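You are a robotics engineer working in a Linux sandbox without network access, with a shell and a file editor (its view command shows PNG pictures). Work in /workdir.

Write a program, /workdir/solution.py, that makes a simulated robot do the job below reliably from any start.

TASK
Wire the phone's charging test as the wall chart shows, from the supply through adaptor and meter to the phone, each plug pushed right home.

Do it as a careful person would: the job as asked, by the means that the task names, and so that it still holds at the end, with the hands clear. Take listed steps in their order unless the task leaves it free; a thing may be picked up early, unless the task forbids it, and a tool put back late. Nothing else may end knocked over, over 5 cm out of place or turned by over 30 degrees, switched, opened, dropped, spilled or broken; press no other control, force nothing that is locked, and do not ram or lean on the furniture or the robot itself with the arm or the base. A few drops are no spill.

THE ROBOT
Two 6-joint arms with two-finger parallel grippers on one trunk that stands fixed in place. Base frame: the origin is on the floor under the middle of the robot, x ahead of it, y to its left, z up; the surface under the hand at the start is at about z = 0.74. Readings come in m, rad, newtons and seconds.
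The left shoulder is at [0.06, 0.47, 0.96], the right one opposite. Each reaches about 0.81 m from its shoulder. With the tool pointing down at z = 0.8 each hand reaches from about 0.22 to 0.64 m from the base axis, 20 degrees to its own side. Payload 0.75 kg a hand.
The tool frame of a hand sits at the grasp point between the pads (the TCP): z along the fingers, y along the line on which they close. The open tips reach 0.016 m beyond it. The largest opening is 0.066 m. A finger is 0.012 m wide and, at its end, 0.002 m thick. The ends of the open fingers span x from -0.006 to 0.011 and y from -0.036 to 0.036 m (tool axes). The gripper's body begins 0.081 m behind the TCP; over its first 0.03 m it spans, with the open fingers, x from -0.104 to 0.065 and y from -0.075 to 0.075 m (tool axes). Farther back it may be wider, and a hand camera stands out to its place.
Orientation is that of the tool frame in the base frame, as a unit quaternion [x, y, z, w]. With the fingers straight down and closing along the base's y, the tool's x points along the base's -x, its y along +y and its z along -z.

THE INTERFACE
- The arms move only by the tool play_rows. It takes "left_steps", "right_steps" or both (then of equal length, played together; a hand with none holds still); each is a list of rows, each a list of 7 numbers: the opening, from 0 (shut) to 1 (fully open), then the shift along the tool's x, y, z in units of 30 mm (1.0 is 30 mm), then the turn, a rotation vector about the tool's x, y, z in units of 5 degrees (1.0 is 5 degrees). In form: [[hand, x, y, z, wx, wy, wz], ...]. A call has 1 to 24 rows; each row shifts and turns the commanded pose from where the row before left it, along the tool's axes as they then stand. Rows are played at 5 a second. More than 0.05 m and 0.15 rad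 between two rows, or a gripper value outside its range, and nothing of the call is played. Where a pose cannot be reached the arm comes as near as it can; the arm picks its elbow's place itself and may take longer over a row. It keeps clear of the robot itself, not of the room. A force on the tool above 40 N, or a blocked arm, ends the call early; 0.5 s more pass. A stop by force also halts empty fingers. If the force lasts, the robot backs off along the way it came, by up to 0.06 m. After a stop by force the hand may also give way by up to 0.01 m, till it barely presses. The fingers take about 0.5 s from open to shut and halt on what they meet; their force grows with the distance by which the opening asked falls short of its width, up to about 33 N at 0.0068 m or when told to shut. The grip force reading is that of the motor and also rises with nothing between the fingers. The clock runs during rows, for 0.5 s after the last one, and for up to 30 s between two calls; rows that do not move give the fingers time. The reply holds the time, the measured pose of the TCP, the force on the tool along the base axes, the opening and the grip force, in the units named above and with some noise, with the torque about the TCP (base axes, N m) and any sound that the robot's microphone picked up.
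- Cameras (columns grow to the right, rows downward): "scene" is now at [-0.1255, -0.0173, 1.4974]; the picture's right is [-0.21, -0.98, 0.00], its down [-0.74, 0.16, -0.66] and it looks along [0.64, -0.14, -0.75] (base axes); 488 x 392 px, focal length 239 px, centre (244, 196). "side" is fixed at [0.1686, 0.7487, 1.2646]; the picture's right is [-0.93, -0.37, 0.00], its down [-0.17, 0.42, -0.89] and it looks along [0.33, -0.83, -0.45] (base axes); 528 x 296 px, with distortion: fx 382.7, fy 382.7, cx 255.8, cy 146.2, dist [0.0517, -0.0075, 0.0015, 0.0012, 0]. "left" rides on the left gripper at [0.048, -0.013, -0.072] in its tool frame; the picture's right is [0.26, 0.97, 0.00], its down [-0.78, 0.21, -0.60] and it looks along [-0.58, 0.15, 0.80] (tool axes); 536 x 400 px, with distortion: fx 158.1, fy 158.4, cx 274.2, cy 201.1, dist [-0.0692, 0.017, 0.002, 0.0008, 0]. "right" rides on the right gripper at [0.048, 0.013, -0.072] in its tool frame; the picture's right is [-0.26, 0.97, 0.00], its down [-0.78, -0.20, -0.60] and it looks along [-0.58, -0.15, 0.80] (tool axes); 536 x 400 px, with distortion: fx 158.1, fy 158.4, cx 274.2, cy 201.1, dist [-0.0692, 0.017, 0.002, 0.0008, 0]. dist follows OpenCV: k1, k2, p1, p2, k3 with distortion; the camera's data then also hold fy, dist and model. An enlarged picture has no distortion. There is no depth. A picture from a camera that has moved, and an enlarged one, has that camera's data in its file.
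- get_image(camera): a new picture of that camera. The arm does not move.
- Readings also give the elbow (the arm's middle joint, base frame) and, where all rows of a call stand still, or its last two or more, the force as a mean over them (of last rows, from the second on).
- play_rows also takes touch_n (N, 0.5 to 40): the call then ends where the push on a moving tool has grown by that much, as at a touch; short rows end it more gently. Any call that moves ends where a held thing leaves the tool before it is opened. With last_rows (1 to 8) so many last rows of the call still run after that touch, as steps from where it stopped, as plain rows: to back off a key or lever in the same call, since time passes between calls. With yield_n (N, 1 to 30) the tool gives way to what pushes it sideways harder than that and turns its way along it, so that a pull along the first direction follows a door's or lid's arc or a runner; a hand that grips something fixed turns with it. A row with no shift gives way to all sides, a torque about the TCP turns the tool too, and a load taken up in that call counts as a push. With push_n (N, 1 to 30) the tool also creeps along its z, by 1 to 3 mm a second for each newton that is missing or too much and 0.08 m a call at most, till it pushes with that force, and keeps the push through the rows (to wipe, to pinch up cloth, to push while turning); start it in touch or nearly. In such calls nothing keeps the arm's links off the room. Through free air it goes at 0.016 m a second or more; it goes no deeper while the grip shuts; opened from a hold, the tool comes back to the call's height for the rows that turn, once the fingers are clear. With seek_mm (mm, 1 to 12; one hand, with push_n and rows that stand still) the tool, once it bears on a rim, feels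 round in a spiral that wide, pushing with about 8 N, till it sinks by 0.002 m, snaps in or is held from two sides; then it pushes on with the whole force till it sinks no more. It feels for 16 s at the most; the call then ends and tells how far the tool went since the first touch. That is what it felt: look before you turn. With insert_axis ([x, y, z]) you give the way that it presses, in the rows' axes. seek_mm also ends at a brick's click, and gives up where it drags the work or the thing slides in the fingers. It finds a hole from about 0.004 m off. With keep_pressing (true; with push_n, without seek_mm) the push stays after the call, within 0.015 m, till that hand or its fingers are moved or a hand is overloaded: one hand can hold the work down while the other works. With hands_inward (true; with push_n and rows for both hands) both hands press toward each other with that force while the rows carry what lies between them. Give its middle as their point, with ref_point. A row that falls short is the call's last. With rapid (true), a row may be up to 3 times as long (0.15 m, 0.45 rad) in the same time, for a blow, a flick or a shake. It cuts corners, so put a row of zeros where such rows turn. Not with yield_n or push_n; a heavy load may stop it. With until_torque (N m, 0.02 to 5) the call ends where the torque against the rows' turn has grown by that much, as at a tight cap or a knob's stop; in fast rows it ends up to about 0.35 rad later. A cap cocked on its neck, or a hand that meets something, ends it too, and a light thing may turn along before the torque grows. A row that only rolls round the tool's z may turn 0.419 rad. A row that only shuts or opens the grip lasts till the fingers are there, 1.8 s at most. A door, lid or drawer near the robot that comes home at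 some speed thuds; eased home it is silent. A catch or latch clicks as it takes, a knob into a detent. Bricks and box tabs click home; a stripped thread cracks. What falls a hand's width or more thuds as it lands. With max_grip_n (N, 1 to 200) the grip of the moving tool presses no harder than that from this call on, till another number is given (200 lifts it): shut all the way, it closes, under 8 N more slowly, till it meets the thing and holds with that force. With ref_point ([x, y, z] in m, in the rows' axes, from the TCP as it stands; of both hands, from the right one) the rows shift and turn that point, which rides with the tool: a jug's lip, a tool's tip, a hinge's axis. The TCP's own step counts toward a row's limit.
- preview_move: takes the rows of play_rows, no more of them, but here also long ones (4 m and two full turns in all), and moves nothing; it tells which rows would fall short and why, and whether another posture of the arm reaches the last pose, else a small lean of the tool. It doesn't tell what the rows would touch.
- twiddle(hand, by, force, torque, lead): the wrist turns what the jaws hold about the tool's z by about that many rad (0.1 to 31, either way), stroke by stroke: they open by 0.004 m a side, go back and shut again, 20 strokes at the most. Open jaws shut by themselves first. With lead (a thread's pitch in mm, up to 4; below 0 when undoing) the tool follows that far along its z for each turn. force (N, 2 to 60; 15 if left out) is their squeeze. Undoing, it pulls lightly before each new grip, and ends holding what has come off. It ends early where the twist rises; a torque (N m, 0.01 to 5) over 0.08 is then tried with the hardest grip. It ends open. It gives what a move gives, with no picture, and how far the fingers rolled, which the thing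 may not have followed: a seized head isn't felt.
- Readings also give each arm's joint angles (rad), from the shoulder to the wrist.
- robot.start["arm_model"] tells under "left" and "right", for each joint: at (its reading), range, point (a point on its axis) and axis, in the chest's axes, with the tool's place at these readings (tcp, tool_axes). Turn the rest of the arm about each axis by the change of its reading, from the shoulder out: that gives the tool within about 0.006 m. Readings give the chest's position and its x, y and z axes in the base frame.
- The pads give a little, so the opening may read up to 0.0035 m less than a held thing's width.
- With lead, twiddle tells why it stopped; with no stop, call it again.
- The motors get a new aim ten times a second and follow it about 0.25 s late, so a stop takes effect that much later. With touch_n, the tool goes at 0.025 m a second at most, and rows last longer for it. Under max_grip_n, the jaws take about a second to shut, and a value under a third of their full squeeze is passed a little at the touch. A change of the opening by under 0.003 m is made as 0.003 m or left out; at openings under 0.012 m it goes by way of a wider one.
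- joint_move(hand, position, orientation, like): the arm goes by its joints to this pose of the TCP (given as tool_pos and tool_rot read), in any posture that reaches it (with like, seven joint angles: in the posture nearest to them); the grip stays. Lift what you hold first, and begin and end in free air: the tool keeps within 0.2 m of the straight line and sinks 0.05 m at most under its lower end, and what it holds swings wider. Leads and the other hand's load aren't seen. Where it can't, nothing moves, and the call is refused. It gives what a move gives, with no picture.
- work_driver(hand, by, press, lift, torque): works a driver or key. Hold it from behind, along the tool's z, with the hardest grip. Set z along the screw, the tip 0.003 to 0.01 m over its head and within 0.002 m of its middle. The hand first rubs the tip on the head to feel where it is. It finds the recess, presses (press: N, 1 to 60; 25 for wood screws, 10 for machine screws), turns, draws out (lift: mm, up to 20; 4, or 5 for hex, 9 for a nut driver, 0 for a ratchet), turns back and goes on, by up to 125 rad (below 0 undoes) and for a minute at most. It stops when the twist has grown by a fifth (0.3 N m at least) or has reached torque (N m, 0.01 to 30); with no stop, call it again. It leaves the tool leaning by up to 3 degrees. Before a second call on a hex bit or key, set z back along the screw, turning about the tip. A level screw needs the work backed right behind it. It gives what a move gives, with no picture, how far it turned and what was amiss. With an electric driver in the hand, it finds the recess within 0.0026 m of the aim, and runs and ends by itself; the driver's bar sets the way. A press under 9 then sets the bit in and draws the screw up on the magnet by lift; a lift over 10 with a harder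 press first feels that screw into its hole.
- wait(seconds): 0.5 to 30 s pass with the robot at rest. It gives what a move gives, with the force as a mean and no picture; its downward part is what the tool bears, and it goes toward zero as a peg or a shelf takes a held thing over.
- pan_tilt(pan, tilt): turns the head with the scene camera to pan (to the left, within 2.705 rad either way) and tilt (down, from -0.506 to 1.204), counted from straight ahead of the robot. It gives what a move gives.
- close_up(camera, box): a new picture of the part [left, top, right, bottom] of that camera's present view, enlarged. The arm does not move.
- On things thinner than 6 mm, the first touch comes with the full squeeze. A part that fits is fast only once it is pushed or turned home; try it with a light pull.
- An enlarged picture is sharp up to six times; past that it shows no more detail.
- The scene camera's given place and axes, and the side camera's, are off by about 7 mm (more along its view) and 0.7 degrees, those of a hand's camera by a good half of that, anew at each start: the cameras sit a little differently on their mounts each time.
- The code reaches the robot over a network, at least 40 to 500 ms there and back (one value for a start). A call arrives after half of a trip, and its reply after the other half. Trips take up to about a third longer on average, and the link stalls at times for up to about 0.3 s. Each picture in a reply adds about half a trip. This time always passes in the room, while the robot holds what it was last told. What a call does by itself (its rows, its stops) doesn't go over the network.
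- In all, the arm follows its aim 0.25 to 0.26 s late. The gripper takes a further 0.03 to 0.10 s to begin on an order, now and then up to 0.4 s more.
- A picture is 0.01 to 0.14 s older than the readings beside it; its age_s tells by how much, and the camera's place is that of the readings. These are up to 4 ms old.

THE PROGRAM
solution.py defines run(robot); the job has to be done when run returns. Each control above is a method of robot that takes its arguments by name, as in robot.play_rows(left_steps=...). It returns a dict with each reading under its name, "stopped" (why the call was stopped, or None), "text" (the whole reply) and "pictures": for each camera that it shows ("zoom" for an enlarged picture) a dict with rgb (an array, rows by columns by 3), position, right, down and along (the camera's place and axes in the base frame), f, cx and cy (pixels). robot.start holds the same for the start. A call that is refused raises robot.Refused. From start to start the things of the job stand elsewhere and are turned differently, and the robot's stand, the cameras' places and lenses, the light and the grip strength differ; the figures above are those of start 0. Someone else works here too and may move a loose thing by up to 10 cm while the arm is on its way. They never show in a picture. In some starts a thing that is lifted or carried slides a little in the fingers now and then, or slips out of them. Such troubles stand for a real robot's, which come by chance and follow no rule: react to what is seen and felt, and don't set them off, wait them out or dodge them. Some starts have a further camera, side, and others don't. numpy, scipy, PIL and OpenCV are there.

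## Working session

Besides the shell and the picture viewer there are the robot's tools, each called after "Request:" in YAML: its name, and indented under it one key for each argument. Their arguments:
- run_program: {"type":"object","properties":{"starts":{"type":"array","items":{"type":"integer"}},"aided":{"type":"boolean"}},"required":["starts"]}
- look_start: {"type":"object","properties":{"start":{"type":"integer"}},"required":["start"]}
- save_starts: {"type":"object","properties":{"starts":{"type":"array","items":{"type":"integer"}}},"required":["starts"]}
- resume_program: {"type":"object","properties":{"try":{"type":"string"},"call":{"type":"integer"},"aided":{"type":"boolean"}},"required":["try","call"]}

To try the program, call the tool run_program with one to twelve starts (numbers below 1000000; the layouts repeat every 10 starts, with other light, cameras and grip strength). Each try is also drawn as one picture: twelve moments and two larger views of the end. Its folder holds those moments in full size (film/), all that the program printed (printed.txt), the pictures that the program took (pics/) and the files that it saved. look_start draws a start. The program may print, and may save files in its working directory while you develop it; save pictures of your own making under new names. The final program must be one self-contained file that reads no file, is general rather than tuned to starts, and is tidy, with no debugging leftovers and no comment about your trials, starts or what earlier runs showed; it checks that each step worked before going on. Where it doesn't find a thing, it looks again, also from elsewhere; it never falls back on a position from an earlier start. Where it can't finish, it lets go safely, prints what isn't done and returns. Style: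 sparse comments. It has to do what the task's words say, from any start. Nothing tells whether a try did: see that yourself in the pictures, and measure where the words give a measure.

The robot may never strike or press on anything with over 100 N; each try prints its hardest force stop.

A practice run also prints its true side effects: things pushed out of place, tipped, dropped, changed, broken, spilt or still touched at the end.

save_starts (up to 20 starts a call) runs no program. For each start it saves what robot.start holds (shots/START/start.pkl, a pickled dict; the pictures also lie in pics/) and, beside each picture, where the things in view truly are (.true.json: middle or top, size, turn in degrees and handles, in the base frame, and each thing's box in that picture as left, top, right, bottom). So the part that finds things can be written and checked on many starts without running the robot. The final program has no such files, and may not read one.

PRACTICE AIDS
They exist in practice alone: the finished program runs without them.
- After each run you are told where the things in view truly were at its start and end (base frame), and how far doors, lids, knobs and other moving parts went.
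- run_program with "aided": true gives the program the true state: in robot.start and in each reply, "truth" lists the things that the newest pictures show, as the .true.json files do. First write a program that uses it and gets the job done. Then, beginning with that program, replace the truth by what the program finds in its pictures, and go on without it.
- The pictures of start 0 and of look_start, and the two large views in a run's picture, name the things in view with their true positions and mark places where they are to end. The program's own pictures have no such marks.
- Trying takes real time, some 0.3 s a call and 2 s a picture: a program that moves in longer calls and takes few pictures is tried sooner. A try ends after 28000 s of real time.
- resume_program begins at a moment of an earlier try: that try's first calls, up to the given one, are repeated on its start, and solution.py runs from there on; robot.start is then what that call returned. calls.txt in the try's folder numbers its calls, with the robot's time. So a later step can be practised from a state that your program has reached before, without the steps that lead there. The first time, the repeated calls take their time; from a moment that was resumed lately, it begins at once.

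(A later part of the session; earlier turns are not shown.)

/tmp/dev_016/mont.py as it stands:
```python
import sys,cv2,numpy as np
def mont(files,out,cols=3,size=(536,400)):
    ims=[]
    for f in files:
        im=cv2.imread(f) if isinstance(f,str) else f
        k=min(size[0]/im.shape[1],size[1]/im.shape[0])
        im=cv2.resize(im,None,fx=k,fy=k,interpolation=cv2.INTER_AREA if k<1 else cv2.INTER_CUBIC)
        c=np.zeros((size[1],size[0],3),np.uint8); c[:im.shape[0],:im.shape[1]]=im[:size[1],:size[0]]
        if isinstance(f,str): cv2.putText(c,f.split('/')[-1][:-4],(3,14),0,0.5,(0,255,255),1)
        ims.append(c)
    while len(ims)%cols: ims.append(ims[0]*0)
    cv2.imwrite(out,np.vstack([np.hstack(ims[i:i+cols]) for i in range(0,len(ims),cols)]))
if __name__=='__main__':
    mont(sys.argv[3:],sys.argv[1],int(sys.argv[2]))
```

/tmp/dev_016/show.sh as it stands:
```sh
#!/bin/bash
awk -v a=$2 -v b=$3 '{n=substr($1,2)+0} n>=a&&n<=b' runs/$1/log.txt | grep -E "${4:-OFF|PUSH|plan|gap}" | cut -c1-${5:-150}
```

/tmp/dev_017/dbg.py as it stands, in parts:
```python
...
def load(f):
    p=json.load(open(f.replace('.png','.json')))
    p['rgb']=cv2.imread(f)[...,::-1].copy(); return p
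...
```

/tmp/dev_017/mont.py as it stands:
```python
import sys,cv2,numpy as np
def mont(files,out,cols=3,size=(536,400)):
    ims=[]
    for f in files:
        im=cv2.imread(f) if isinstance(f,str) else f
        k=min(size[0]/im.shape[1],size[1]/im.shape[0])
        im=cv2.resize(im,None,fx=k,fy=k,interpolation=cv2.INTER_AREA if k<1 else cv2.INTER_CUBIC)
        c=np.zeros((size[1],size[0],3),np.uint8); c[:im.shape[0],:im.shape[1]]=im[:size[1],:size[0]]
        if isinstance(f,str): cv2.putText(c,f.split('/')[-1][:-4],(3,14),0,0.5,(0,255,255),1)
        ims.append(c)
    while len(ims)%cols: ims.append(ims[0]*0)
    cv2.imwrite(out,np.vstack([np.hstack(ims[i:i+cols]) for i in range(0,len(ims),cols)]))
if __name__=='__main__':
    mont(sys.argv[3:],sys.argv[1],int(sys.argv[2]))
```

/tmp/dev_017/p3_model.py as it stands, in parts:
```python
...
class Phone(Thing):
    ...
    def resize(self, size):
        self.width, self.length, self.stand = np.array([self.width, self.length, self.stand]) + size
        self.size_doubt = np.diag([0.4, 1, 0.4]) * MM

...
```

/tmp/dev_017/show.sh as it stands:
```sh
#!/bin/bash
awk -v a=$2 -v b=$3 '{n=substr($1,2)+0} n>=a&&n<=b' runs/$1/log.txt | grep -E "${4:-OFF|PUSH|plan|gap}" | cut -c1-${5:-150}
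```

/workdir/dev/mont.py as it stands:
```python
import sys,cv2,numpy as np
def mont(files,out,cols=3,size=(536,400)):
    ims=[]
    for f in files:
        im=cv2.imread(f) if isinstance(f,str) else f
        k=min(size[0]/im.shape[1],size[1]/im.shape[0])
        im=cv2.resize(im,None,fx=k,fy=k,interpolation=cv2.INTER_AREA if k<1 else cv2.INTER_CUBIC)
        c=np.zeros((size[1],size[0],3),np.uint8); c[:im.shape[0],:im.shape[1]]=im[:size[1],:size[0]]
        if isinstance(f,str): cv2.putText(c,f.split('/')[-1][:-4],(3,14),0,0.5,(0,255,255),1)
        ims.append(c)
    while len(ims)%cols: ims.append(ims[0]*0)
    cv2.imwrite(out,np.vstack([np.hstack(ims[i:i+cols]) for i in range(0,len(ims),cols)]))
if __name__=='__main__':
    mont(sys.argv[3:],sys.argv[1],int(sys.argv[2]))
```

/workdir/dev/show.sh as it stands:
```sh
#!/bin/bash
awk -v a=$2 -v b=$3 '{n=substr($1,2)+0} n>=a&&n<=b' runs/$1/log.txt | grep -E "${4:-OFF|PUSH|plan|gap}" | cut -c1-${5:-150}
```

```bash
cd /workdir; dev/show.sh 023_start24 16 141 'OFF|PUSH|plan|gap|TEXT|SETB|seated|WIDER|TAP|=====' 190
```

```text
[16] ===== black test supply -
[18] plan left 45/0 0.383 [0.67 0.49 2.49 0.49 -0.64 -0.11] [0.51 0.51 2.08 1.15 -0.39 -0.75]
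[30] gap 9.8 [-0.400 -0.700 -0.100]
[34] OFF [-37.2 -7.3 69.3] [0.84 -0.09 -3.19] [-6.3 4.7 1.0]
[37] OFF [-20.0 1.1 -3.4] [0.17 0.72 1.03] [-6.6 4.4 3.5]
[38] TAP False [0.200 0.200]
[39] OFF [-5.0 1.0 0.4] [0.061 -0.382 -0.536] [-6.4 2.9 3.3]
[40] TAP False [0.200 0.200]
[41] OFF [-3.32 -0.77 1.27] [-0.490 -0.596 -0.200] [-7.0 3.3 3.9]
[42] TAP True [0.200 0.200]
[43] OFF [3.00 2.42 0.46] [0.13 0.09 2.61] [-9.6 2.1 0.7]
[43] PUSH 8
[45] OFF [7.3 2.1 0.3] [0.023 -0.374 0.648] [-11.1 1.6 2.1]
[45] PUSH 11
[47] OFF [10.9 2.2 0.1] [0.266 0.013 0.329] [-17.1 3.0 3.1]
[47] PUSH 14
[49] OFF [11.6 2.2 0.0] [0.019 0.013 0.387] [-29.2 5.7 8.1]
[49] PUSH 17
[51] OFF [12.0 2.1 0.0] [0.323 0.202 0.316] [-31.4 6.9 7.5]
[51] PUSH 20
[53] OFF [12.8 2.1 0.1] [0.256 -0.184 0.489] [-32.6 4.0 9.1]
[53] PUSH 23
[54] TEXT (stopped in row 3 (left hand): the force on the tool passed its limit at 40 N (the readings are from after the stop); the commanded pose is now the measured one)
[55] OFF [13.1 1.9 0.1] [0.14 -0.92 0.51] [-3.30 0.50 3.30]
[57] TEXT (stopped in row 3 (left hand): the force on the tool passed its limit at 40 N (the readings are from after the stop); the commanded pose is now the measured one)
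[58] TEXT (stopped in row 9 (left hand): the held thing left the tool; the commanded pose is now the measured one)
[62] SETBACK the left hand met something
[63] #35 seated (0.603 129) 0.969 [-2.37 0.83 0.12] (0.704 366)
[63] ===== black test supply -
[65] plan left 30/0 0.273 [0.46 0.46 1.97 -0.85 0.34 1.29] [0.43 0.49 1.92 -0.74 0.34 1.14]
[80] gap 9.9 [1.90 -1.50 -0.10]
[82] OFF [13.9 0.7 -3.1] [2.47 -1.49 -1.23] [1.90 -1.50 -0.10]
[82] PUSH 8
[84] OFF [14.9 0.8 -3.3] [0.68 -1.19 -0.81] [-12.7 0.6 3.9]
[86] TAP False [0.200 0.200]
[87] OFF [-3.00 0.98 0.33] [0.405 -0.517 -0.034] [-7.0 4.6 2.8]
[88] TAP False [0.200 0.200]
[89] OFF [-3.8 1.1 0.2] [0.050 0.051 -0.473] [-6.1 3.6 1.8]
[90] TAP True [0.200 0.200]
[91] OFF [6.0 5.2 -0.1] [-0.113 0.201 0.304] [-7.2 3.9 2.0]
[92] TAP True [0.200 0.200]
[93] OFF [5.6 1.9 0.7] [-0.164 -0.459 0.391] [-8.4 3.4 3.1]
[93] PUSH 8
[95] OFF [5.5 1.8 0.4] [0.262 0.134 0.074] [-21.4 5.7 7.2]
[95] PUSH 11
[97] OFF [5.4 1.6 0.3] [0.407 -0.545 0.208] [-24.7 6.1 9.2]
[97] PUSH 14
[99] OFF [5.4 1.3 0.2] [0.604 -0.299 -0.130] [-29.0 5.7 5.2]
[99] PUSH 17
[101] OFF [5.4 1.2 0.0] [0.638 -0.026 -0.350] [-32.4 6.8 6.9]
[101] PUSH 20
[103] OFF [5.3 1.1 -0.0] [0.648 0.248 -0.428] [-34.5 4.8 5.9]
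[103] PUSH 23
[105] OFF [5.3 1.1 0.1] [0.562 -0.020 -0.312] [-36.4 4.2 7.3]
[105] PUSH 26
[107] OFF [5.3 1.1 -0.0] [0.547 -0.528 -0.081] [-38.2 4.0 6.9]
[109] TAP True [0.200 0.200]
[110] OFF [4.9 1.3 0.3] [-0.173 -0.606 0.058] [-8.8 4.0 2.8]
[110] PUSH 8
[112] OFF [4.9 1.3 -0.0] [0.475 -0.008 -0.021] [-20.8 5.5 7.3]
[112] PUSH 11
[114] OFF [4.7 1.2 -0.4] [0.506 0.201 0.191] [-23.4 4.0 9.4]
[114] PUSH 14
[116] OFF [4.7 1.1 -0.5] [0.464 0.310 0.367] [-26.2 3.8 9.4]
[116] PUSH 17
[118] OFF [4.9 1.1 -0.7] [0.303 0.235 0.589] [-28.7 2.7 7.7]
[118] PUSH 20
[120] OFF [4.8 1.0 -0.6] [0.47 -0.94 0.37] [-30.2 2.3 9.6]
[120] PUSH 23
[122] OFF [4.6 0.9 -0.6] [0.44 -1.41 -0.30] [-38.7 7.0 6.1]
[124] TAP True [0.200 0.200]
[125] OFF [3.6 1.7 -2.0] [0.129 0.073 0.406] [-6.4 2.9 2.0]
[125] PUSH 8
[127] OFF [6.2 0.4 -2.3] [0.318 -0.204 -0.429] [-14.0 3.7 0.8]
[127] PUSH 11
[129] OFF [7.9 0.1 -2.4] [0.218 0.053 -0.476] [-16.4 2.9 -1.6]
[129] PUSH 14
[131] WIDER (0.598 42) 8.3 (0.622 42) 9.32
[131] OFF [13.0 -0.1 -2.6] [0.25 0.97 -1.06] [-16.7 2.2 -1.7]
[131] PUSH 17
[133] OFF [14.4 -0.1 -2.6] [0.50 0.23 -0.82] [-23.7 3.3 2.4]
[133] PUSH 20
[135] OFF [15.6 0.1 -2.6] [0.659 0.018 -0.625] [-29.3 3.3 4.1]
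[135] PUSH 13
[141] #94 seated (0.643 128) 0.972 [2.35 0.44 -0.06] (0.703 366)
[141] ===== black test adaptor -
```

```bash
cd /workdir; dev/show.sh 023_start26 16 58 'OFF|PUSH|plan|gap|TEXT|SETB|seated|WIDER|TAP|=====' 190;  dev/show.sh 023_start26 98 193 'OFF|PUSH|plan|gap|TEXT|SETB|seated|WIDER|TAP|=====' 220
```

```text
[16] ===== black test supply -
[18] plan left 40/0 0.375 [0.93 0.49 2.31 1.91 -0.75 -0.51] [0.46 0.39 2.27 1.09 -0.33 -0.70]
[30] gap 9.9 [1.70 -3.00 -0.30]
[34] OFF [-39.8 -3.4 71.4] [1.53 0.35 0.77] [0.1 -2.4 -4.3]
[37] OFF [-13.1 -0.5 2.2] [0.41 -1.20 0.28] [-5.5 2.1 2.1]
[38] TAP False [0.200 0.200]
[39] OFF [-3.44 -0.05 -0.28] [-0.421 -0.238 0.014] [-4.7 2.2 4.4]
[40] TAP False [0.200 0.200]
[41] OFF [-4.4 -0.0 0.9] [-0.108 0.080 -0.202] [-6.1 2.9 3.4]
[42] TAP True [0.200 0.200]
[43] OFF [3.50 -0.21 0.22] [0.091 -0.121 -0.168] [-8.2 0.6 2.4]
[43] PUSH 8
[45] OFF [6.2 -0.1 0.4] [0.159 -0.285 0.051] [-11.9 1.7 1.9]
[45] PUSH 11
[47] OFF [11.0 0.0 0.3] [0.185 0.057 0.379] [-14.9 2.1 2.6]
[47] PUSH 14
[49] OFF [15.6 0.1 0.3] [-0.023 -0.373 0.313] [-14.6 0.2 0.9]
[49] PUSH 17
[51] OFF [17.1 0.2 0.2] [-0.319 -0.454 0.574] [-25.4 2.0 7.5]
[51] PUSH 13
[58] #31 seated (0.836 128) 0.981 [0.458 -0.149 0.175] (0.7 360)
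[58] ===== black test adaptor -
[98] #53 seated (0.815 129) 0.978 [0.366 -0.066 0.336] (0.68 295)
[98] ===== red test supply +
[100] plan left 40/0 0.348 [1.12 0.69 1.82 2.23 -0.97 -0.70] [0.62 0.44 2.19 1.22 -0.41 -0.69]
[110] gap 9.9 [1.00 -0.10 -0.20]
[114] OFF [-39.6 0.5 74.1] [-0.35 -2.16 0.76] [5.0 -6.5 -5.0]
[117] OFF [-15.9 -1.8 0.4] [0.27 2.58 0.16] [-5.3 3.7 3.0]
[118] TAP False [0.200 0.200]
[119] OFF [-3.5 0.3 0.0] [-0.171 -0.287 -0.125] [-6.3 2.5 3.8]
[120] TAP False [0.200 0.200]
[121] WIDER (0.57 78) 13.3 (0.654 77) 19.6
[121] OFF [-3.10 0.02 0.24] [-0.18 -2.97 -0.85] [-5.4 2.3 3.1]
[122] TAP True [0.200 0.200]
[123] OFF [3.7 -0.0 0.5] [-0.04 -1.59 -0.38] [-8.1 1.6 3.1]
[123] PUSH 8
[125] OFF [7.6 -0.1 0.0] [0.362 -0.365 -0.080] [-12.2 2.7 2.5]
[125] PUSH 11
[127] OFF [11.9 -0.2 0.0] [0.521 -0.307 -0.494] [-13.9 2.7 2.1]
[127] PUSH 14
[129] OFF [13.3 -0.2 0.1] [0.780 -0.240 -0.601] [-21.7 2.8 4.3]
[129] PUSH 17
[130] TEXT (heard: snap)
[131] OFF [17.0 -0.3 0.2] [0.499 -0.365 -0.430] [-24.7 2.4 4.6]
[131] PUSH 13
[136] TEXT (stopped in row 4 (left hand): the force on the tool passed its limit at 40 N (the readings are from after the stop); the commanded pose is now the measured one)
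[138] TEXT (stopped in row 4 (left hand): the force on the tool passed its limit at 40 N (the readings are from after the stop); the commanded pose is now the measured one)
[140] TEXT (stopped in row 4 (left hand): the force on the tool passed its limit at 40 N (the readings are from after the stop); the commanded pose is now the measured one)
[141] #77 seated (0.454 128) 0.333 [1.65 -0.01 0.12] (0.419 329)
[141] ===== red test supply +
[143] plan left 40/0 0.384 [0.92 0.63 2.02 0.95 -0.37 -0.57] [0.60 0.45 2.19 1.14 -0.39 -0.64]
[144] TEXT (stopped (left hand): the force on the tool passed its limit at 69 N (the readings are from after the stop); the commanded pose is now the measured one)
[146] TEXT (stopped in row 4 (left hand): the force on the tool passed its limit at 40 N (the readings are from after the stop); the commanded pose is now the measured one)
[148] TEXT (stopped in row 4 (left hand): the force on the tool passed its limit at 40 N (the readings are from after the stop); the commanded pose is now the measured one)
[150] TEXT (stopped in row 3 (left hand): the force on the tool passed its limit at 40 N (the readings are from after the stop); the commanded pose is now the measured one)
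[150] SETBACK the left arm met something
[151] #79 seated (0.412 128) 0.499 [2.09 -0.06 -0.07] (0.434 330)
[151] ===== red test supply +
[153] plan left 45/0 2.24 [0.94 0.65 2.06 0.77 -0.49 -0.38] [0.62 0.47 2.23 0.96 -0.51 -0.44]
[154] TEXT (heard: pop, thud)
[163] gap 9.9 [1.80 -0.40 -0.40]
[167] OFF [-47.5 -1.6 74.7] [-0.14 -2.63 0.10] [4.7 -4.9 -5.7]
[170] OFF [-19.6 -6.6 0.4] [0.41 1.34 -0.11] [-6.9 3.3 3.7]
[171] TAP False [0.200 0.200]
[172] WIDER (0.582 85) 15.5 (0.582 85) 15.5
[172] OFF [-13.0 -8.6 -2.5] [0.01 1.20 -1.43] [-20.3 5.2 10.6]
[173] TAP False [0.200 0.200]
[174] WIDER (0.57 85) 14.5 (0.571 85) 14.5
[174] OFF [-12.8 -8.6 -2.8] [0.01 0.10 -1.29] [-29.7 4.7 12.2]
[175] TAP False [0.200 0.200]
[176] WIDER (0.553 89) 13.6 (0.553 89) 13.6
[176] OFF [-12.6 -8.4 -2.6] [-0.10 -1.85 -0.80] [-32.8 3.5 14.3]
[177] TAP False [0.200 0.200]
[178] WIDER (0.55 85) 12.7 (0.551 85) 12.8
[178] OFF [-12.2 -8.3 -2.1] [-0.55 -1.89 -0.85] [-35.4 3.8 12.2]
[179] TEXT (stopped in row 12 (left hand): the force on the tool passed its limit at 40 N (the readings are from after the stop); the commanded pose is now the measured one)
[189] SETBACK the left hand met something
[190] #96 seated (0.819 128) 0.999 [-0.097 0.222 0.166] (0.693 330)
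[190] ===== check
[191] #97 seated (0.676 127) 0.978 [1.68 -0.25 0.22] (0.694 330)
[192] #98 seated (0.37 129) 0.284 [1.17 0.29 0.11] (0.679 295)
[193] #99 seated (0.824 128) 0.999 [-0.179 0.240 0.133] (0.693 330)
[193] ===== black test adaptor -
```

```bash
cd /workdir; r=runs/023_start24; dev/show.sh 023_start24 28 63 '#' 150; python3 dev/mont.py /tmp/m.png 3 $(for k in 014 018 020 022 024 030 032 034 035; do ls $r/s${k}_*; done)
```

```text
[32] #12 held (0.76 96) [-1.09 0.04 -0.43] [-0.562 0.334 -0.330]
[34] #13 held (0.752 94) [0.677 0.056 0.170] [0.03 -0.88 -0.10]
[34] #14 device (0.81 165) [-4.8 10.6 -3.6] [-0.45 -0.19 3.26] (0.837 17)
[37] #15 held (0.759 94) [-0.371 -0.005 -0.233] [0.007 0.696 0.115]
[37] #16 device (0.828 55) [1.01 -1.59 2.40] [-0.23 0.07 -0.83] (0.981 22)
[39] #17 held (0.753 96) [0.037 -0.098 0.251] [0.069 -0.522 -0.151]
[39] #18 device (0.823 61) [0.82 -1.41 -0.32] [-0.003 0.111 0.179] (0.918 12)
[41] #19 held (0.754 96) [-0.076 -0.034 0.147] [-0.019 -0.241 -0.057]
[41] #20 device (0.847 62) [0.233 0.360 -0.130] [0.239 0.192 0.189] (0.898 10)
[43] #21 held (0.8 92) [0.06 1.33 -0.14] [0.33 0.14 2.81]
[43] #22 device (0.838 61) [-0.684 -0.689 -0.667] [-0.022 0.170 0.088] (0.85 9)
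[45] #23 held (0.804 99) [0.162 0.247 0.001] [0.011 -0.138 0.424]
[45] #24 device (0.825 59) [0.755 -0.626 0.349] [0.089 0.025 0.057] (0.836 7)
[47] #25 held (0.754 109) [0.104 0.150 -0.072] [0.070 0.142 0.297]
[47] #26 device (0.806 60) [0.38 0.92 -0.53] [0.036 0.050 0.160] (0.821 6)
[49] #27 held (0.789 109) [0.009 0.030 0.010] [0.106 -0.127 0.156]
[49] #28 device (0.827 61) [0.021 -0.147 0.001] [0.042 0.061 0.057] (0.839 6)
[51] #29 held (0.763 109) [-0.061 0.002 0.009] [0.091 0.113 0.115]
[51] #30 device (0.819 60) [-0.150 -0.083 -0.580] [-0.005 0.092 0.039] (0.78 6)
[53] #31 held (0.761 107) [-0.046 0.006 0.038] [0.016 -0.118 0.065]
[53] #32 device (0.817 62) [0.539 0.096 0.498] [0.063 0.020 0.024] (0.814 6)
[55] #33 held (0.799 104) [-0.239 -0.016 0.252] [-0.11 -0.92 0.25]
[55] #34 device (0.788 63) [-0.35 -1.36 0.15] [-0.051 0.031 -0.009] (0.7 7)
[63] #35 seated (0.603 129) 0.969 [-2.37 0.83 0.12] (0.704 366)
```

View /tmp/m.png

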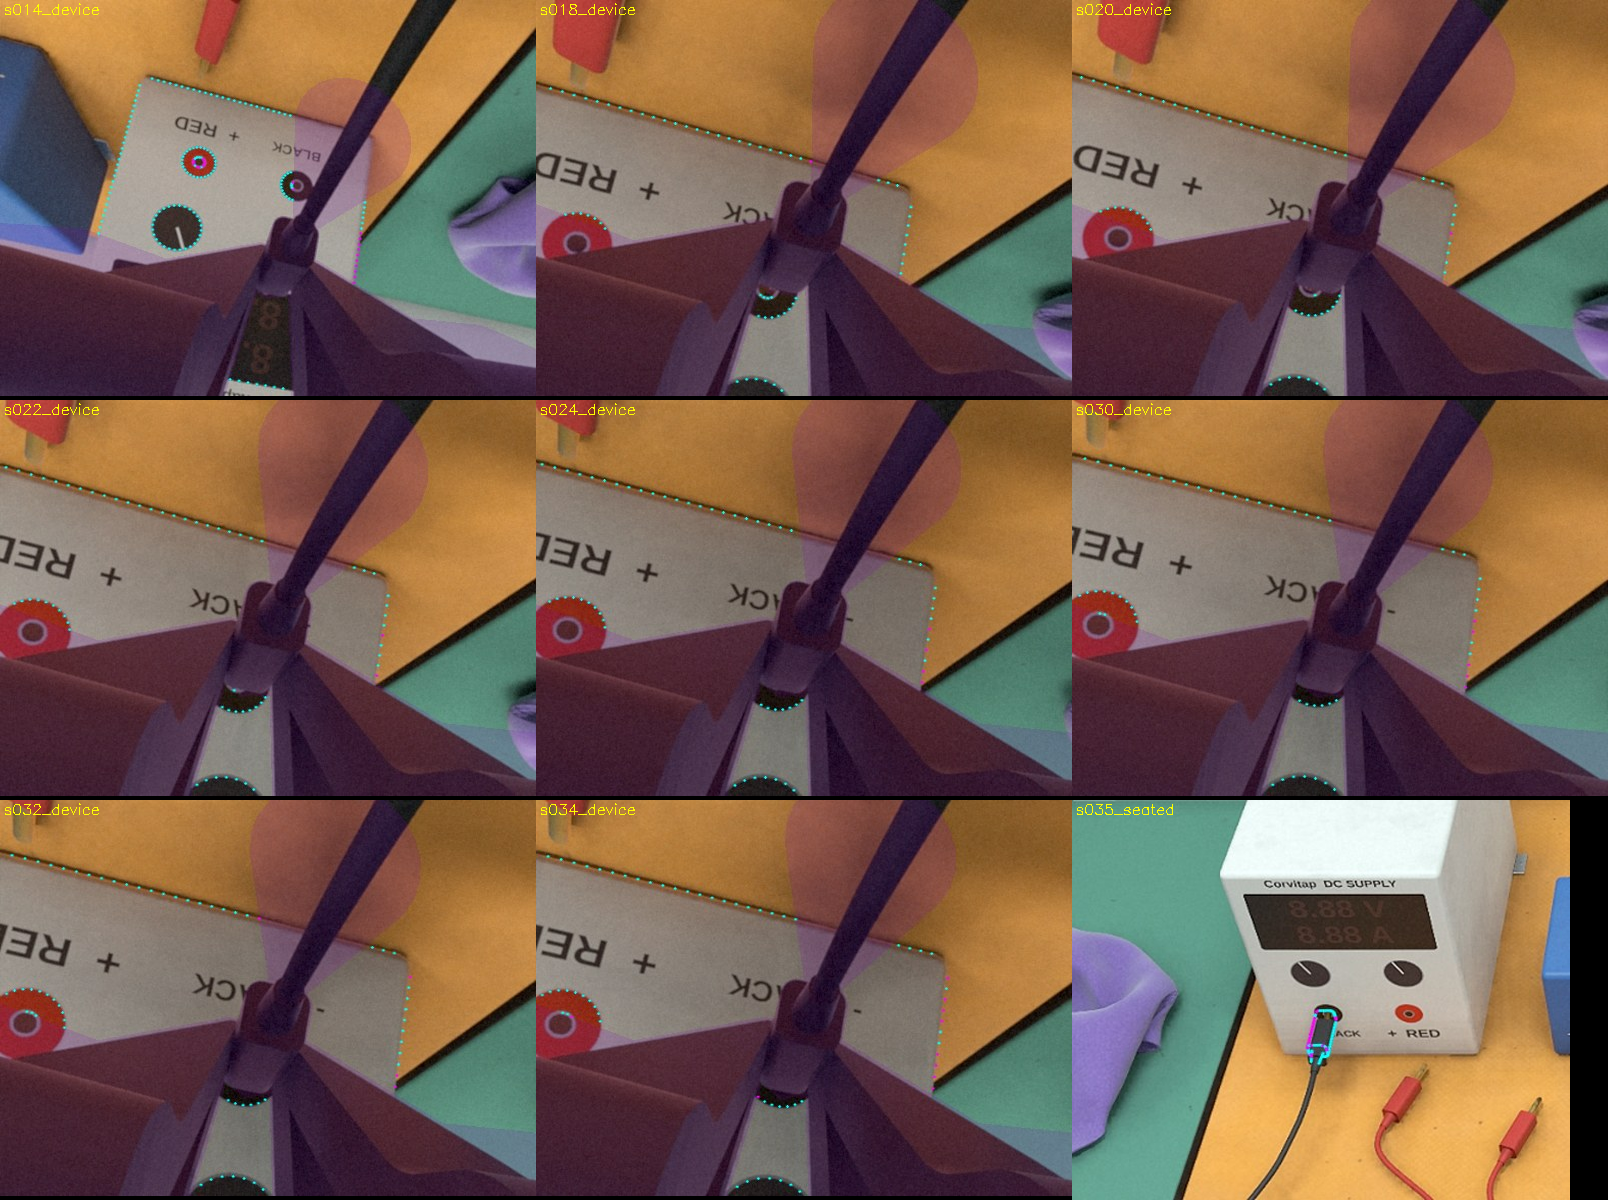

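```bash
cd /workdir; r=runs/023_start24; cat dev/mont.py; python3 - <<'EOF'
import cv2,glob,numpy as np
r='runs/023_start24'
ims=[]
for k in (12,19,21,27,33,45,49,51,53,91):
    f=glob.glob(r+'/s%03d_*'%k)[0]; im=cv2.imread(f)
    c=im[130:330,200:350]; c=cv2.resize(c,None,fx=2.4,fy=2.4,interpolation=cv2.INTER_CUBIC)
    c=(255*(c/255.)**0.7).astype(np.uint8)
    cv2.putText(c,f.split('/')[-1],(3,20),0,0.6,(0,255,255),1); ims.append(c)
cv2.imwrite('/tmp/m.png',np.vstack([np.hstack(ims[:5]),np.hstack(ims[5:])]))
EOF
dev/show.sh 023_start24 63 141 '#' 150 | head -40
```

```text
import sys,cv2,numpy as np
def mont(files,out,cols=3,size=(536,400)):
    ims=[]
    for f in files:
        im=cv2.imread(f) if isinstance(f,str) else f
        k=min(size[0]/im.shape[1],size[1]/im.shape[0])
        im=cv2.resize(im,None,fx=k,fy=k,interpolation=cv2.INTER_AREA if k<1 else cv2.INTER_CUBIC)
        c=np.zeros((size[1],size[0],3),np.uint8); c[:im.shape[0],:im.shape[1]]=im[:size[1],:size[0]]
        if isinstance(f,str): cv2.putText(c,f.split('/')[-1][:-4],(3,14),0,0.5,(0,255,255),1)
        ims.append(c)
    while len(ims)%cols: ims.append(ims[0]*0)
    cv2.imwrite(out,np.vstack([np.hstack(ims[i:i+cols]) for i in range(0,len(ims),cols)]))
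if __name__=='__main__':
    mont(sys.argv[3:],sys.argv[1],int(sys.argv[2]))
[63] #35 seated (0.603 129) 0.969 [-2.37 0.83 0.12] (0.704 366)
[68] #36 sight (0.845 120) [-4.4 -19.9 -6.5] [3.0 -4.7 -1.9] []
[71] #37 sight (0.754 128) [-4.7 2.6 -0.6] [1.65 2.63 -0.59] []
[73] #38 sight (0.749 128) [4.5 0.1 -0.8] [0.3 -7.0 -0.1] []
[75] #39 sight (0.771 128) [-6.0 1.1 -1.0] [-0.4 7.6 0.1] []
[77] #40 sight (0.796 121) [2.85 -2.52 2.88] [-1.17 -1.27 0.13] []
[81] #41 held (0.783 95) [0.44 0.82 0.23] [1.34 0.15 2.13]
[82] #42 held (0.808 94) [0.187 0.078 -0.181] [0.136 0.225 0.130]
[82] #43 device (0.718 46) [0.44 -0.72 3.30] [-2.46 1.71 1.37] (0.969 8)
[84] #44 held (0.763 93) [-0.039 0.049 0.250] [0.02 -1.27 -0.25]
[84] #45 device (0.701 45) [1.45 -0.77 1.00] [0.091 -0.070 -0.092] (0.974 8)
[87] #46 held (0.756 93) [-0.019 -0.015 0.126] [0.003 -0.188 -0.142]
[87] #47 device (0.799 43) [-0.157 0.001 0.258] [-0.198 0.138 0.121] (0.915 11)
[89] #48 held (0.759 91) [-0.011 -0.114 0.024] [-0.000 -0.083 -0.244]
[89] #49 device (0.806 43) [-0.595 -0.682 -0.796] [-0.046 0.136 0.005] (0.922 11)
[91] #50 held (0.779 91) [0.010 -0.099 -0.056] [-0.048 0.194 -0.243]
[91] #51 device (0.756 39) [0.431 0.704 0.719] [0.272 -0.009 -0.269] (0.973 7)
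[93] #52 held (0.79 92) [-0.053 -0.097 0.144] [-0.004 -0.224 -0.195]
[93] #53 device (0.782 42) [0.001 -0.109 -0.096] [0.022 0.004 -0.020] (0.945 9)
[95] #54 held (0.788 92) [-0.025 -0.050 0.030] [0.034 0.022 -0.099]
[95] #55 device (0.766 42) [0.90 0.01 0.08] [-0.016 -0.078 0.008] (0.943 9)
[97] #56 held (0.789 92) [-0.067 -0.050 0.147] [-0.033 -0.675 -0.057]
[97] #57 device (0.774 42) [0.012 0.177 0.049] [0.010 0.014 -0.028] (0.951 9)
[99] #58 held (0.801 92) [-0.005 -0.145 0.072] [-0.018 -0.295 -0.308]
[99] #59 device (0.764 42) [-0.009 0.303 -0.288] [0.005 -0.007 -0.017] (0.952 9)
[101] #60 held (0.805 93) [-0.045 -0.093 0.013] [0.011 0.025 -0.173]
[101] #61 device (0.771 43) [0.121 0.164 0.165] [-0.018 0.007 0.008] (0.93 10)
[103] #62 held (0.809 93) [-0.070 -0.063 0.044] [-0.068 0.106 -0.128]
[103] #63 device (0.746 43) [0.114 -0.210 -0.455] [0.038 -0.024 -0.043] (0.856 10)
[105] #64 held (0.784 93) [0.005 -0.016 0.013] [-0.064 -0.263 -0.070]
[105] #65 device (0.768 43) [0.068 0.045 0.004] [-0.024 0.007 0.009] (0.945 10)
[107] #66 held (0.805 93) [-0.399 0.010 0.094] [-0.062 -0.368 0.037]
[107] #67 device (0.764 43) [-0.076 0.355 0.166] [-0.015 0.028 -0.005] (0.927 10)
[110] #68 held (0.804 94) [-0.198 -0.015 0.148] [-0.012 -0.521 -0.051]
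[110] #69 device (0.777 42) [-0.302 -0.637 0.022] [0.051 0.059 -0.068] (0.94 10)
[112] #70 held (0.803 94) [-0.067 -0.033 0.049] [-0.029 0.062 -0.057]
[112] #71 device (0.759 41) [0.382 -0.466 0.017] [-0.044 -0.018 0.032] (0.927 10)
[114] #72 held (0.796 94) [-0.049 -0.030 0.022] [-0.027 -0.024 -0.088]
[114] #73 device (0.759 41) [0.502 0.056 0.339] [0.049 -0.019 -0.064] (0.944 10)
[116] #74 held (0.802 94) [-0.025 0.025 0.012] [-0.070 -0.032 0.089]
```

View /tmp/m.png

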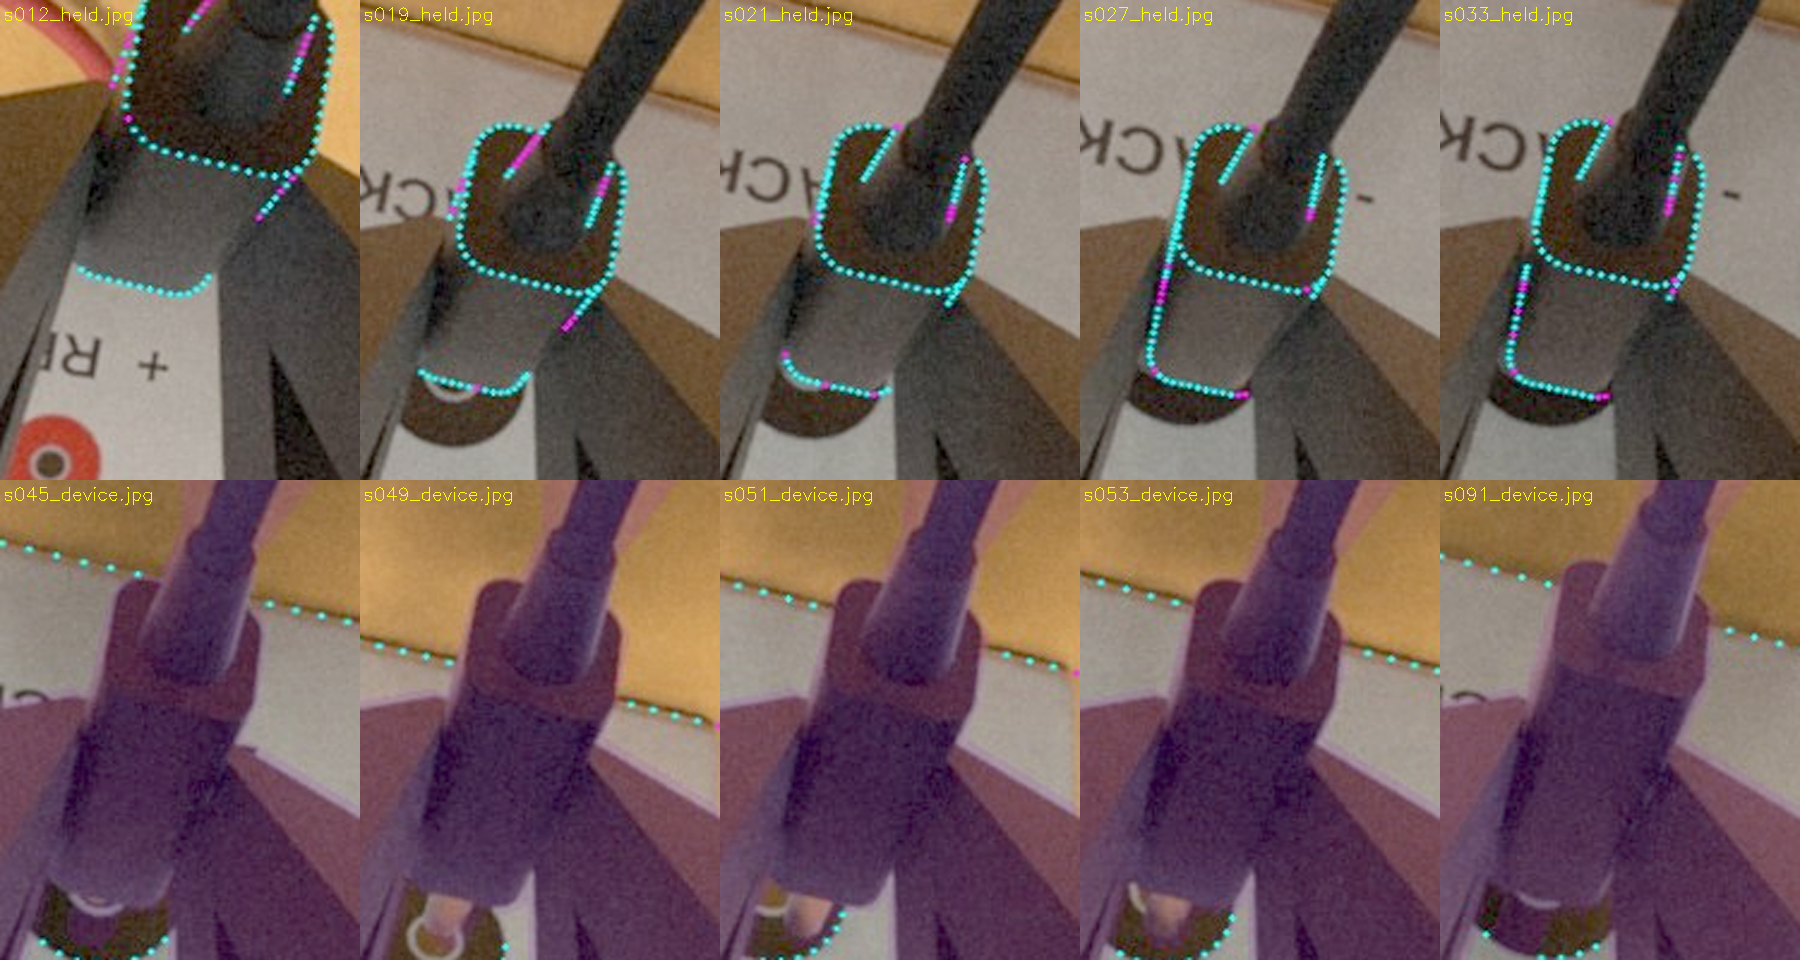

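```bash
cd /workdir; r=runs/023_start26; python3 - <<'EOF'
import pickle,numpy as np
np.set_printoptions(precision=3,suppress=True,linewidth=200)
m=pickle.load(open('runs/023_start26/moves.pkl','rb'))
for c in m:
    if 130<=c['n']<=156: print(c['n'],c['side'],c['tool_pos'],c['q'],c['wrist_force'],c['opening'],bool(c['stopped']))
EOF
python3 dev/mont.py /tmp/m.png 3 $r/s053_* $r/s056_* $r/s061_* $r/s076_* $r/s077_* $r/t0143.jpg $r/s079_* $r/s096_* $r/s097_*; sed -n 135,146p $r/calls.txt | cut -c1-200
```

```text
130 left [0.459 0.279 0.796] [ 0.607  0.428  2.196  1.295 -0.375 -0.787] [-24.7   2.4   4.6] 0.0099 False
132 left [0.459 0.278 0.796] [ 0.609  0.428  2.194  1.307 -0.375 -0.796] [-22.6   3.1   8.5] 0.0099 False
133 left [0.459 0.278 0.796] [ 0.609  0.428  2.194  1.299 -0.374 -0.78 ] [-8.4  1.8  8.6] 0.0099 False
134 left [0.459 0.278 0.796] [ 0.609  0.428  2.196  1.288 -0.375 -0.764] [ 1.8 -0.9 -0.5] 0.0218 False
135 left [0.443 0.278 0.822] [ 0.637  0.323  2.248  1.442 -0.379 -0.916] [ 7.4 -4.9 -7.8] 0.0218 False
136 left [0.41  0.276 0.845] [ 0.688  0.192  2.358  1.443 -0.374 -0.955] [-2.4 -0.2 -4.6] 0.0208 True
137 left [0.411 0.275 0.845] [ 0.688  0.195  2.356  1.431 -0.374 -0.941] [ 0.9 -1.6 -4.6] 0.0282 False
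138 left [0.4   0.277 0.844] [ 0.703  0.175  2.375  1.52  -0.374 -1.04 ] [ 2.9 -2.9 -7. ] 0.0282 True
139 left [0.402 0.277 0.842] [ 0.705  0.185  2.372  1.51  -0.379 -1.026] [ 2.3  1.2 -5.1] 0.0307 False
140 left [0.392 0.28  0.84 ] [ 0.716  0.169  2.388  1.602 -0.379 -1.127] [ 3.2 -3.  -7. ] 0.0307 True
144 left [0.43  0.291 0.857] [ 0.614  0.171  2.328  1.517 -0.342 -1.134] [  4.8  -8.1 -12. ] 0.0262 True
145 left [0.426 0.291 0.853] [ 0.625  0.178  2.332  1.543 -0.351 -1.152] [ 2.  -6.2 -9.9] 0.0288 False
146 left [0.409 0.29  0.848] [ 0.663  0.162  2.356  1.656 -0.375 -1.257] [ 4.2 -4.4 -7.6] 0.0291 True
147 left [0.408 0.289 0.847] [ 0.663  0.164  2.356  1.66  -0.37  -1.258] [ 2.6 -5.2 -7.1] 0.0294 False
148 left [0.397 0.29  0.844] [ 0.684  0.152  2.368  1.773 -0.384 -1.372] [ 1.6 -3.3 -7.1] 0.0294 True
149 left [0.397 0.289 0.844] [ 0.686  0.155  2.367  1.77  -0.382 -1.368] [ 2.5 -4.  -8.1] 0.0294 False
150 left [0.39  0.293 0.844] [ 0.691  0.138  2.382  1.829 -0.389 -1.419] [ 3.3 -0.3 -5.4] 0.0294 True
154 left [0.392 0.682 1.357] [-0.398 -0.48   1.923  1.011 -0.408 -0.623] [ 2.1 -1.7 -3.6] 0.0294 False
155 left [0.358 0.122 0.93 ] [ 1.011  0.103  2.285  0.995 -0.412 -0.611] [-4.4  5.8  1.6] 0.0266 False
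156 left [0.391 0.122 0.815] [ 0.949  0.454  2.14   0.972 -0.415 -0.588] [-4.8  3.5  3.9] 0.0266 False
135 188.7 s play_rows
136 190.0 s play_rows
137 196.2 s play_rows
138 197.8 s play_rows
139 204.0 s play_rows
140 205.7 s play_rows
141 205.8 s close_up
142 206.2 s close_up
143 206.3 s close_up
144 208.9 s joint_move
145 215.1 s play_rows
146 216.3 s play_rows
```

View /tmp/m.png

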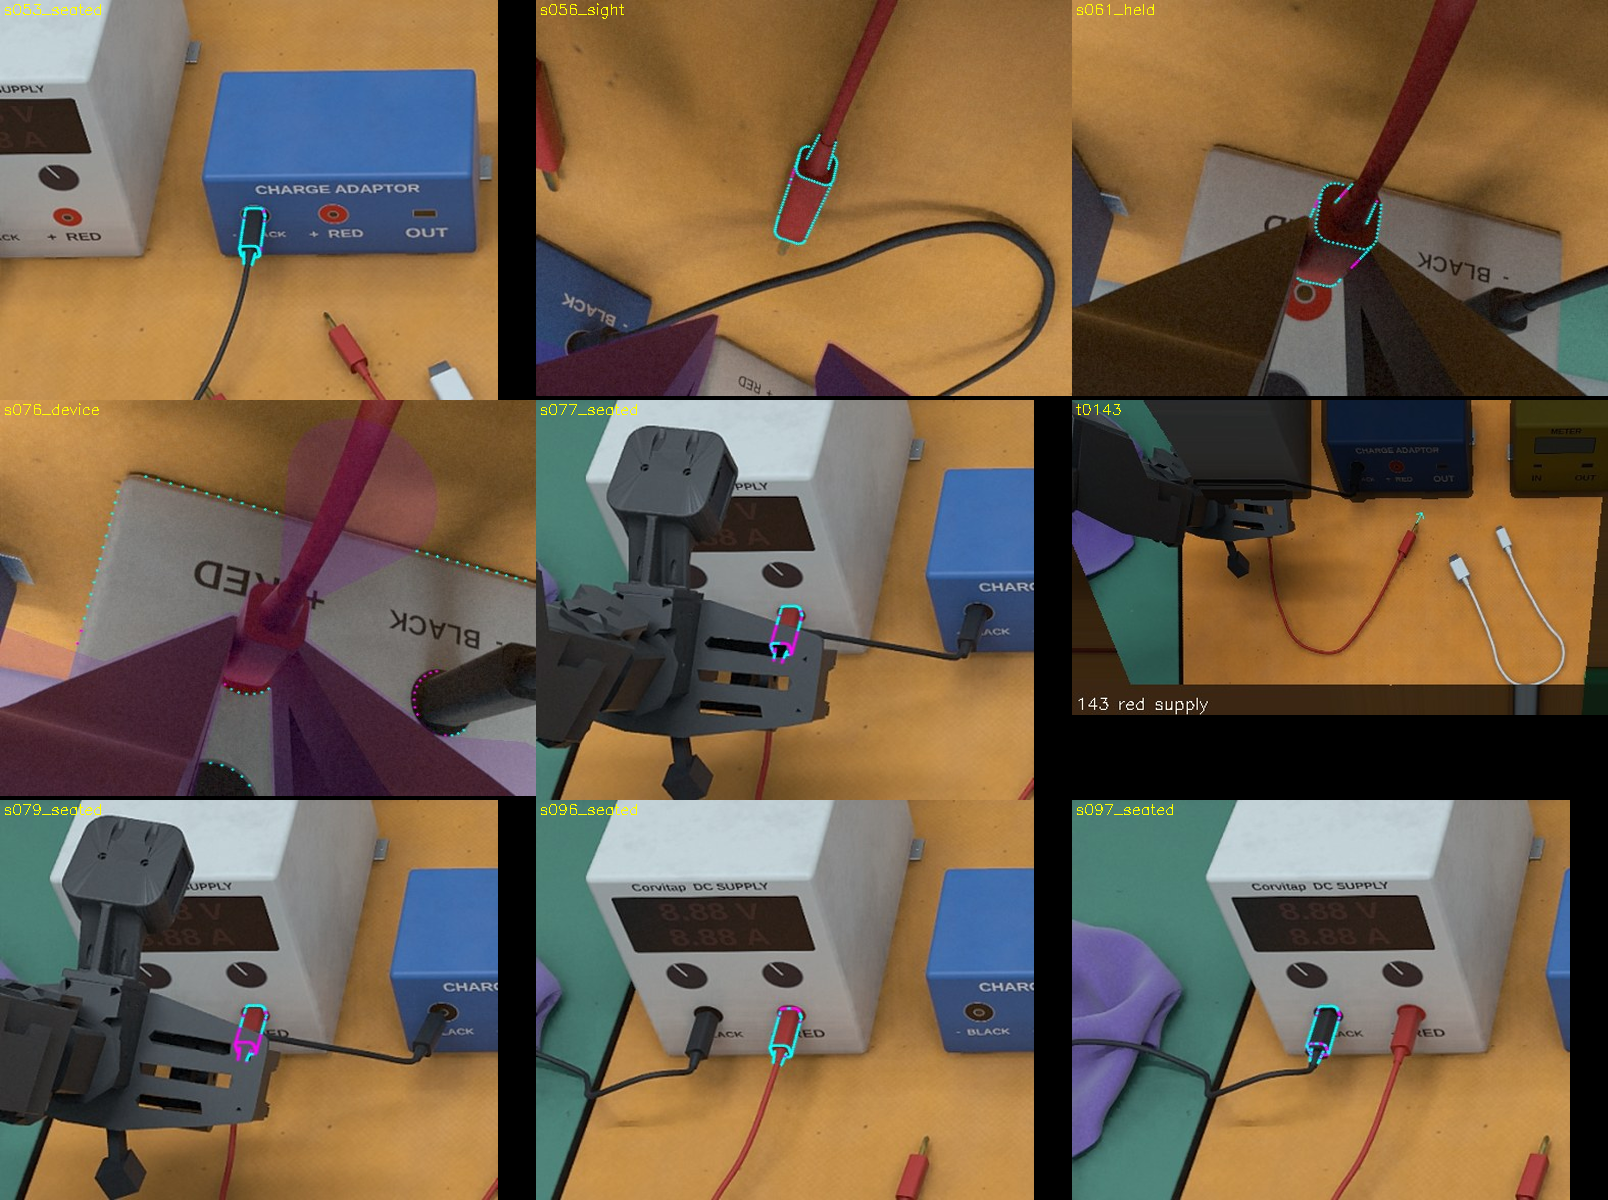

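```bash
cd /workdir; r=runs/023_start26; python3 - <<'EOF'
import glob
print([f.split('/')[-1] for f in sorted(glob.glob('runs/023_start26/film/*'))])
print([f.split('/')[-1] for f in sorted(glob.glob('runs/023_start26/pics/*.png'))][40:56])
EOF
cp solution.py /tmp/sol_023.py; rm -rf /tmp/dev_023; cp -r dev /tmp/dev_023
cat > solution.py <<'EOF'
import numpy as np, cv2
def run(robot):
    print(list(robot.start["pictures"]))
    for cam,box in (("scene",[90,110,230,250]),("left",[0,0,536,400]),("side",[0,0,528,296]),("right",[0,0,536,400])):
        try:
            r=robot.close_up(camera=cam,box=box); cv2.imwrite("v_%s.png"%cam,r["pictures"]["zoom"]["rgb"][...,::-1])
        except Exception as e: print(cam,e)
EOF
```

```text
['00_0s.png', '01_17s.png', '02_55s.png', '03_80s.png', '04_124s.png', '05_155s.png', '06_223s.png', '07_278s.png', '08_389s.png', '09_480s.png', '10_629s.png', '11_689s.png']
['110_zoom.png', '119_zoom.png', '120_zoom.png', '121_zoom.png', '126_zoom.png', '129_zoom.png', '135_zoom.png', '137_zoom.png', '141_zoom.png', '143_zoom.png', '145_zoom.png', '148_zoom.png', '150_zoom.png', '152_zoom.png', '154_zoom.png', '156_zoom.png']
```

Request:
resume_program:
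  try: "023_start26"
  call: 134

```text
start 26: the program ran to its end; ended at 188 s after 4 calls; force stops 0; side effects: ts black lead is still touched; picture: runs/024_start26/film.png
truly, at the start (base frame, m): black lead middle [0.281, 0.224, 0.743]; black test plug middle [0.354, 0.321, 0.745], turned -56.0 degrees; black test plug middle [0.399, 0.254, 0.745], turned -56.0 degrees; red lead middle [0.292, 0.092, 0.743]; red test plug middle [0.363, 0.191, 0.745], turned -54.0 degrees; red test plug middle [0.41, 0.126, 0.745], turned -58.0 degrees; white lead middle [0.296, -0.016, 0.742]; white wide plug middle [0.377, 0.062, 0.744], turned -63.0 degrees; white narrow plug middle [0.415, 0.005, 0.744], turned -67.0 degrees; green lead middle [0.255, -0.158, 0.742]; green wide plug middle [0.371, -0.182, 0.744], turned -122.0 degrees; green narrow plug middle [0.329, -0.25, 0.744], turned -122.0 degrees
truly, at the end (base frame, m): black lead middle [0.416, 0.286, 0.828]; black test plug middle [0.469, 0.342, 0.782], turned -90.0 degrees; black test plug middle [0.469, 0.18, 0.782], turned -90.0 degrees; red lead middle [0.336, 0.235, 0.753]; red test plug middle [0.469, 0.292, 0.782], turned -90.0 degrees; red test plug middle [0.414, 0.123, 0.745], turned -117.0 degrees; white lead middle [0.296, -0.016, 0.742]; white wide plug middle [0.377, 0.062, 0.744], turned -63.0 degrees; white narrow plug middle [0.415, 0.005, 0.744], turned -67.0 degrees; green lead middle [0.255, -0.158, 0.742]; green wide plug middle [0.371, -0.182, 0.744], turned -122.0 degrees; green narrow plug middle [0.329, -0.25, 0.744], turned -122.0 degrees; purple lens cloth middle [0.493, 0.54, 0.754], its own corners [[0.519, 0.574, 0.741], [0.48, 0.654, 0.741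], [0.355, 0.55, 0.757], [0.473, 0.489, 0.741]], 44% lying open; pink polishing cloth middle [0.29, 0.606, 0.758], its own corners [[0.293, 0.525, 0.741], [0.229, 0.619, 0.741], [0.258, 0.717, 0.752], [0.335, 0.553, 0.741]], 38% lying open
[]
```

```bash
cd /workdir; r=runs/024_start26; cat $r/printed.txt; python3 dev/mont.py /tmp/m.png 2 $r/v_*.png runs/023_start26/film/05_155s.png runs/023_start26/film/06_223s.png
```

```text
[]
```

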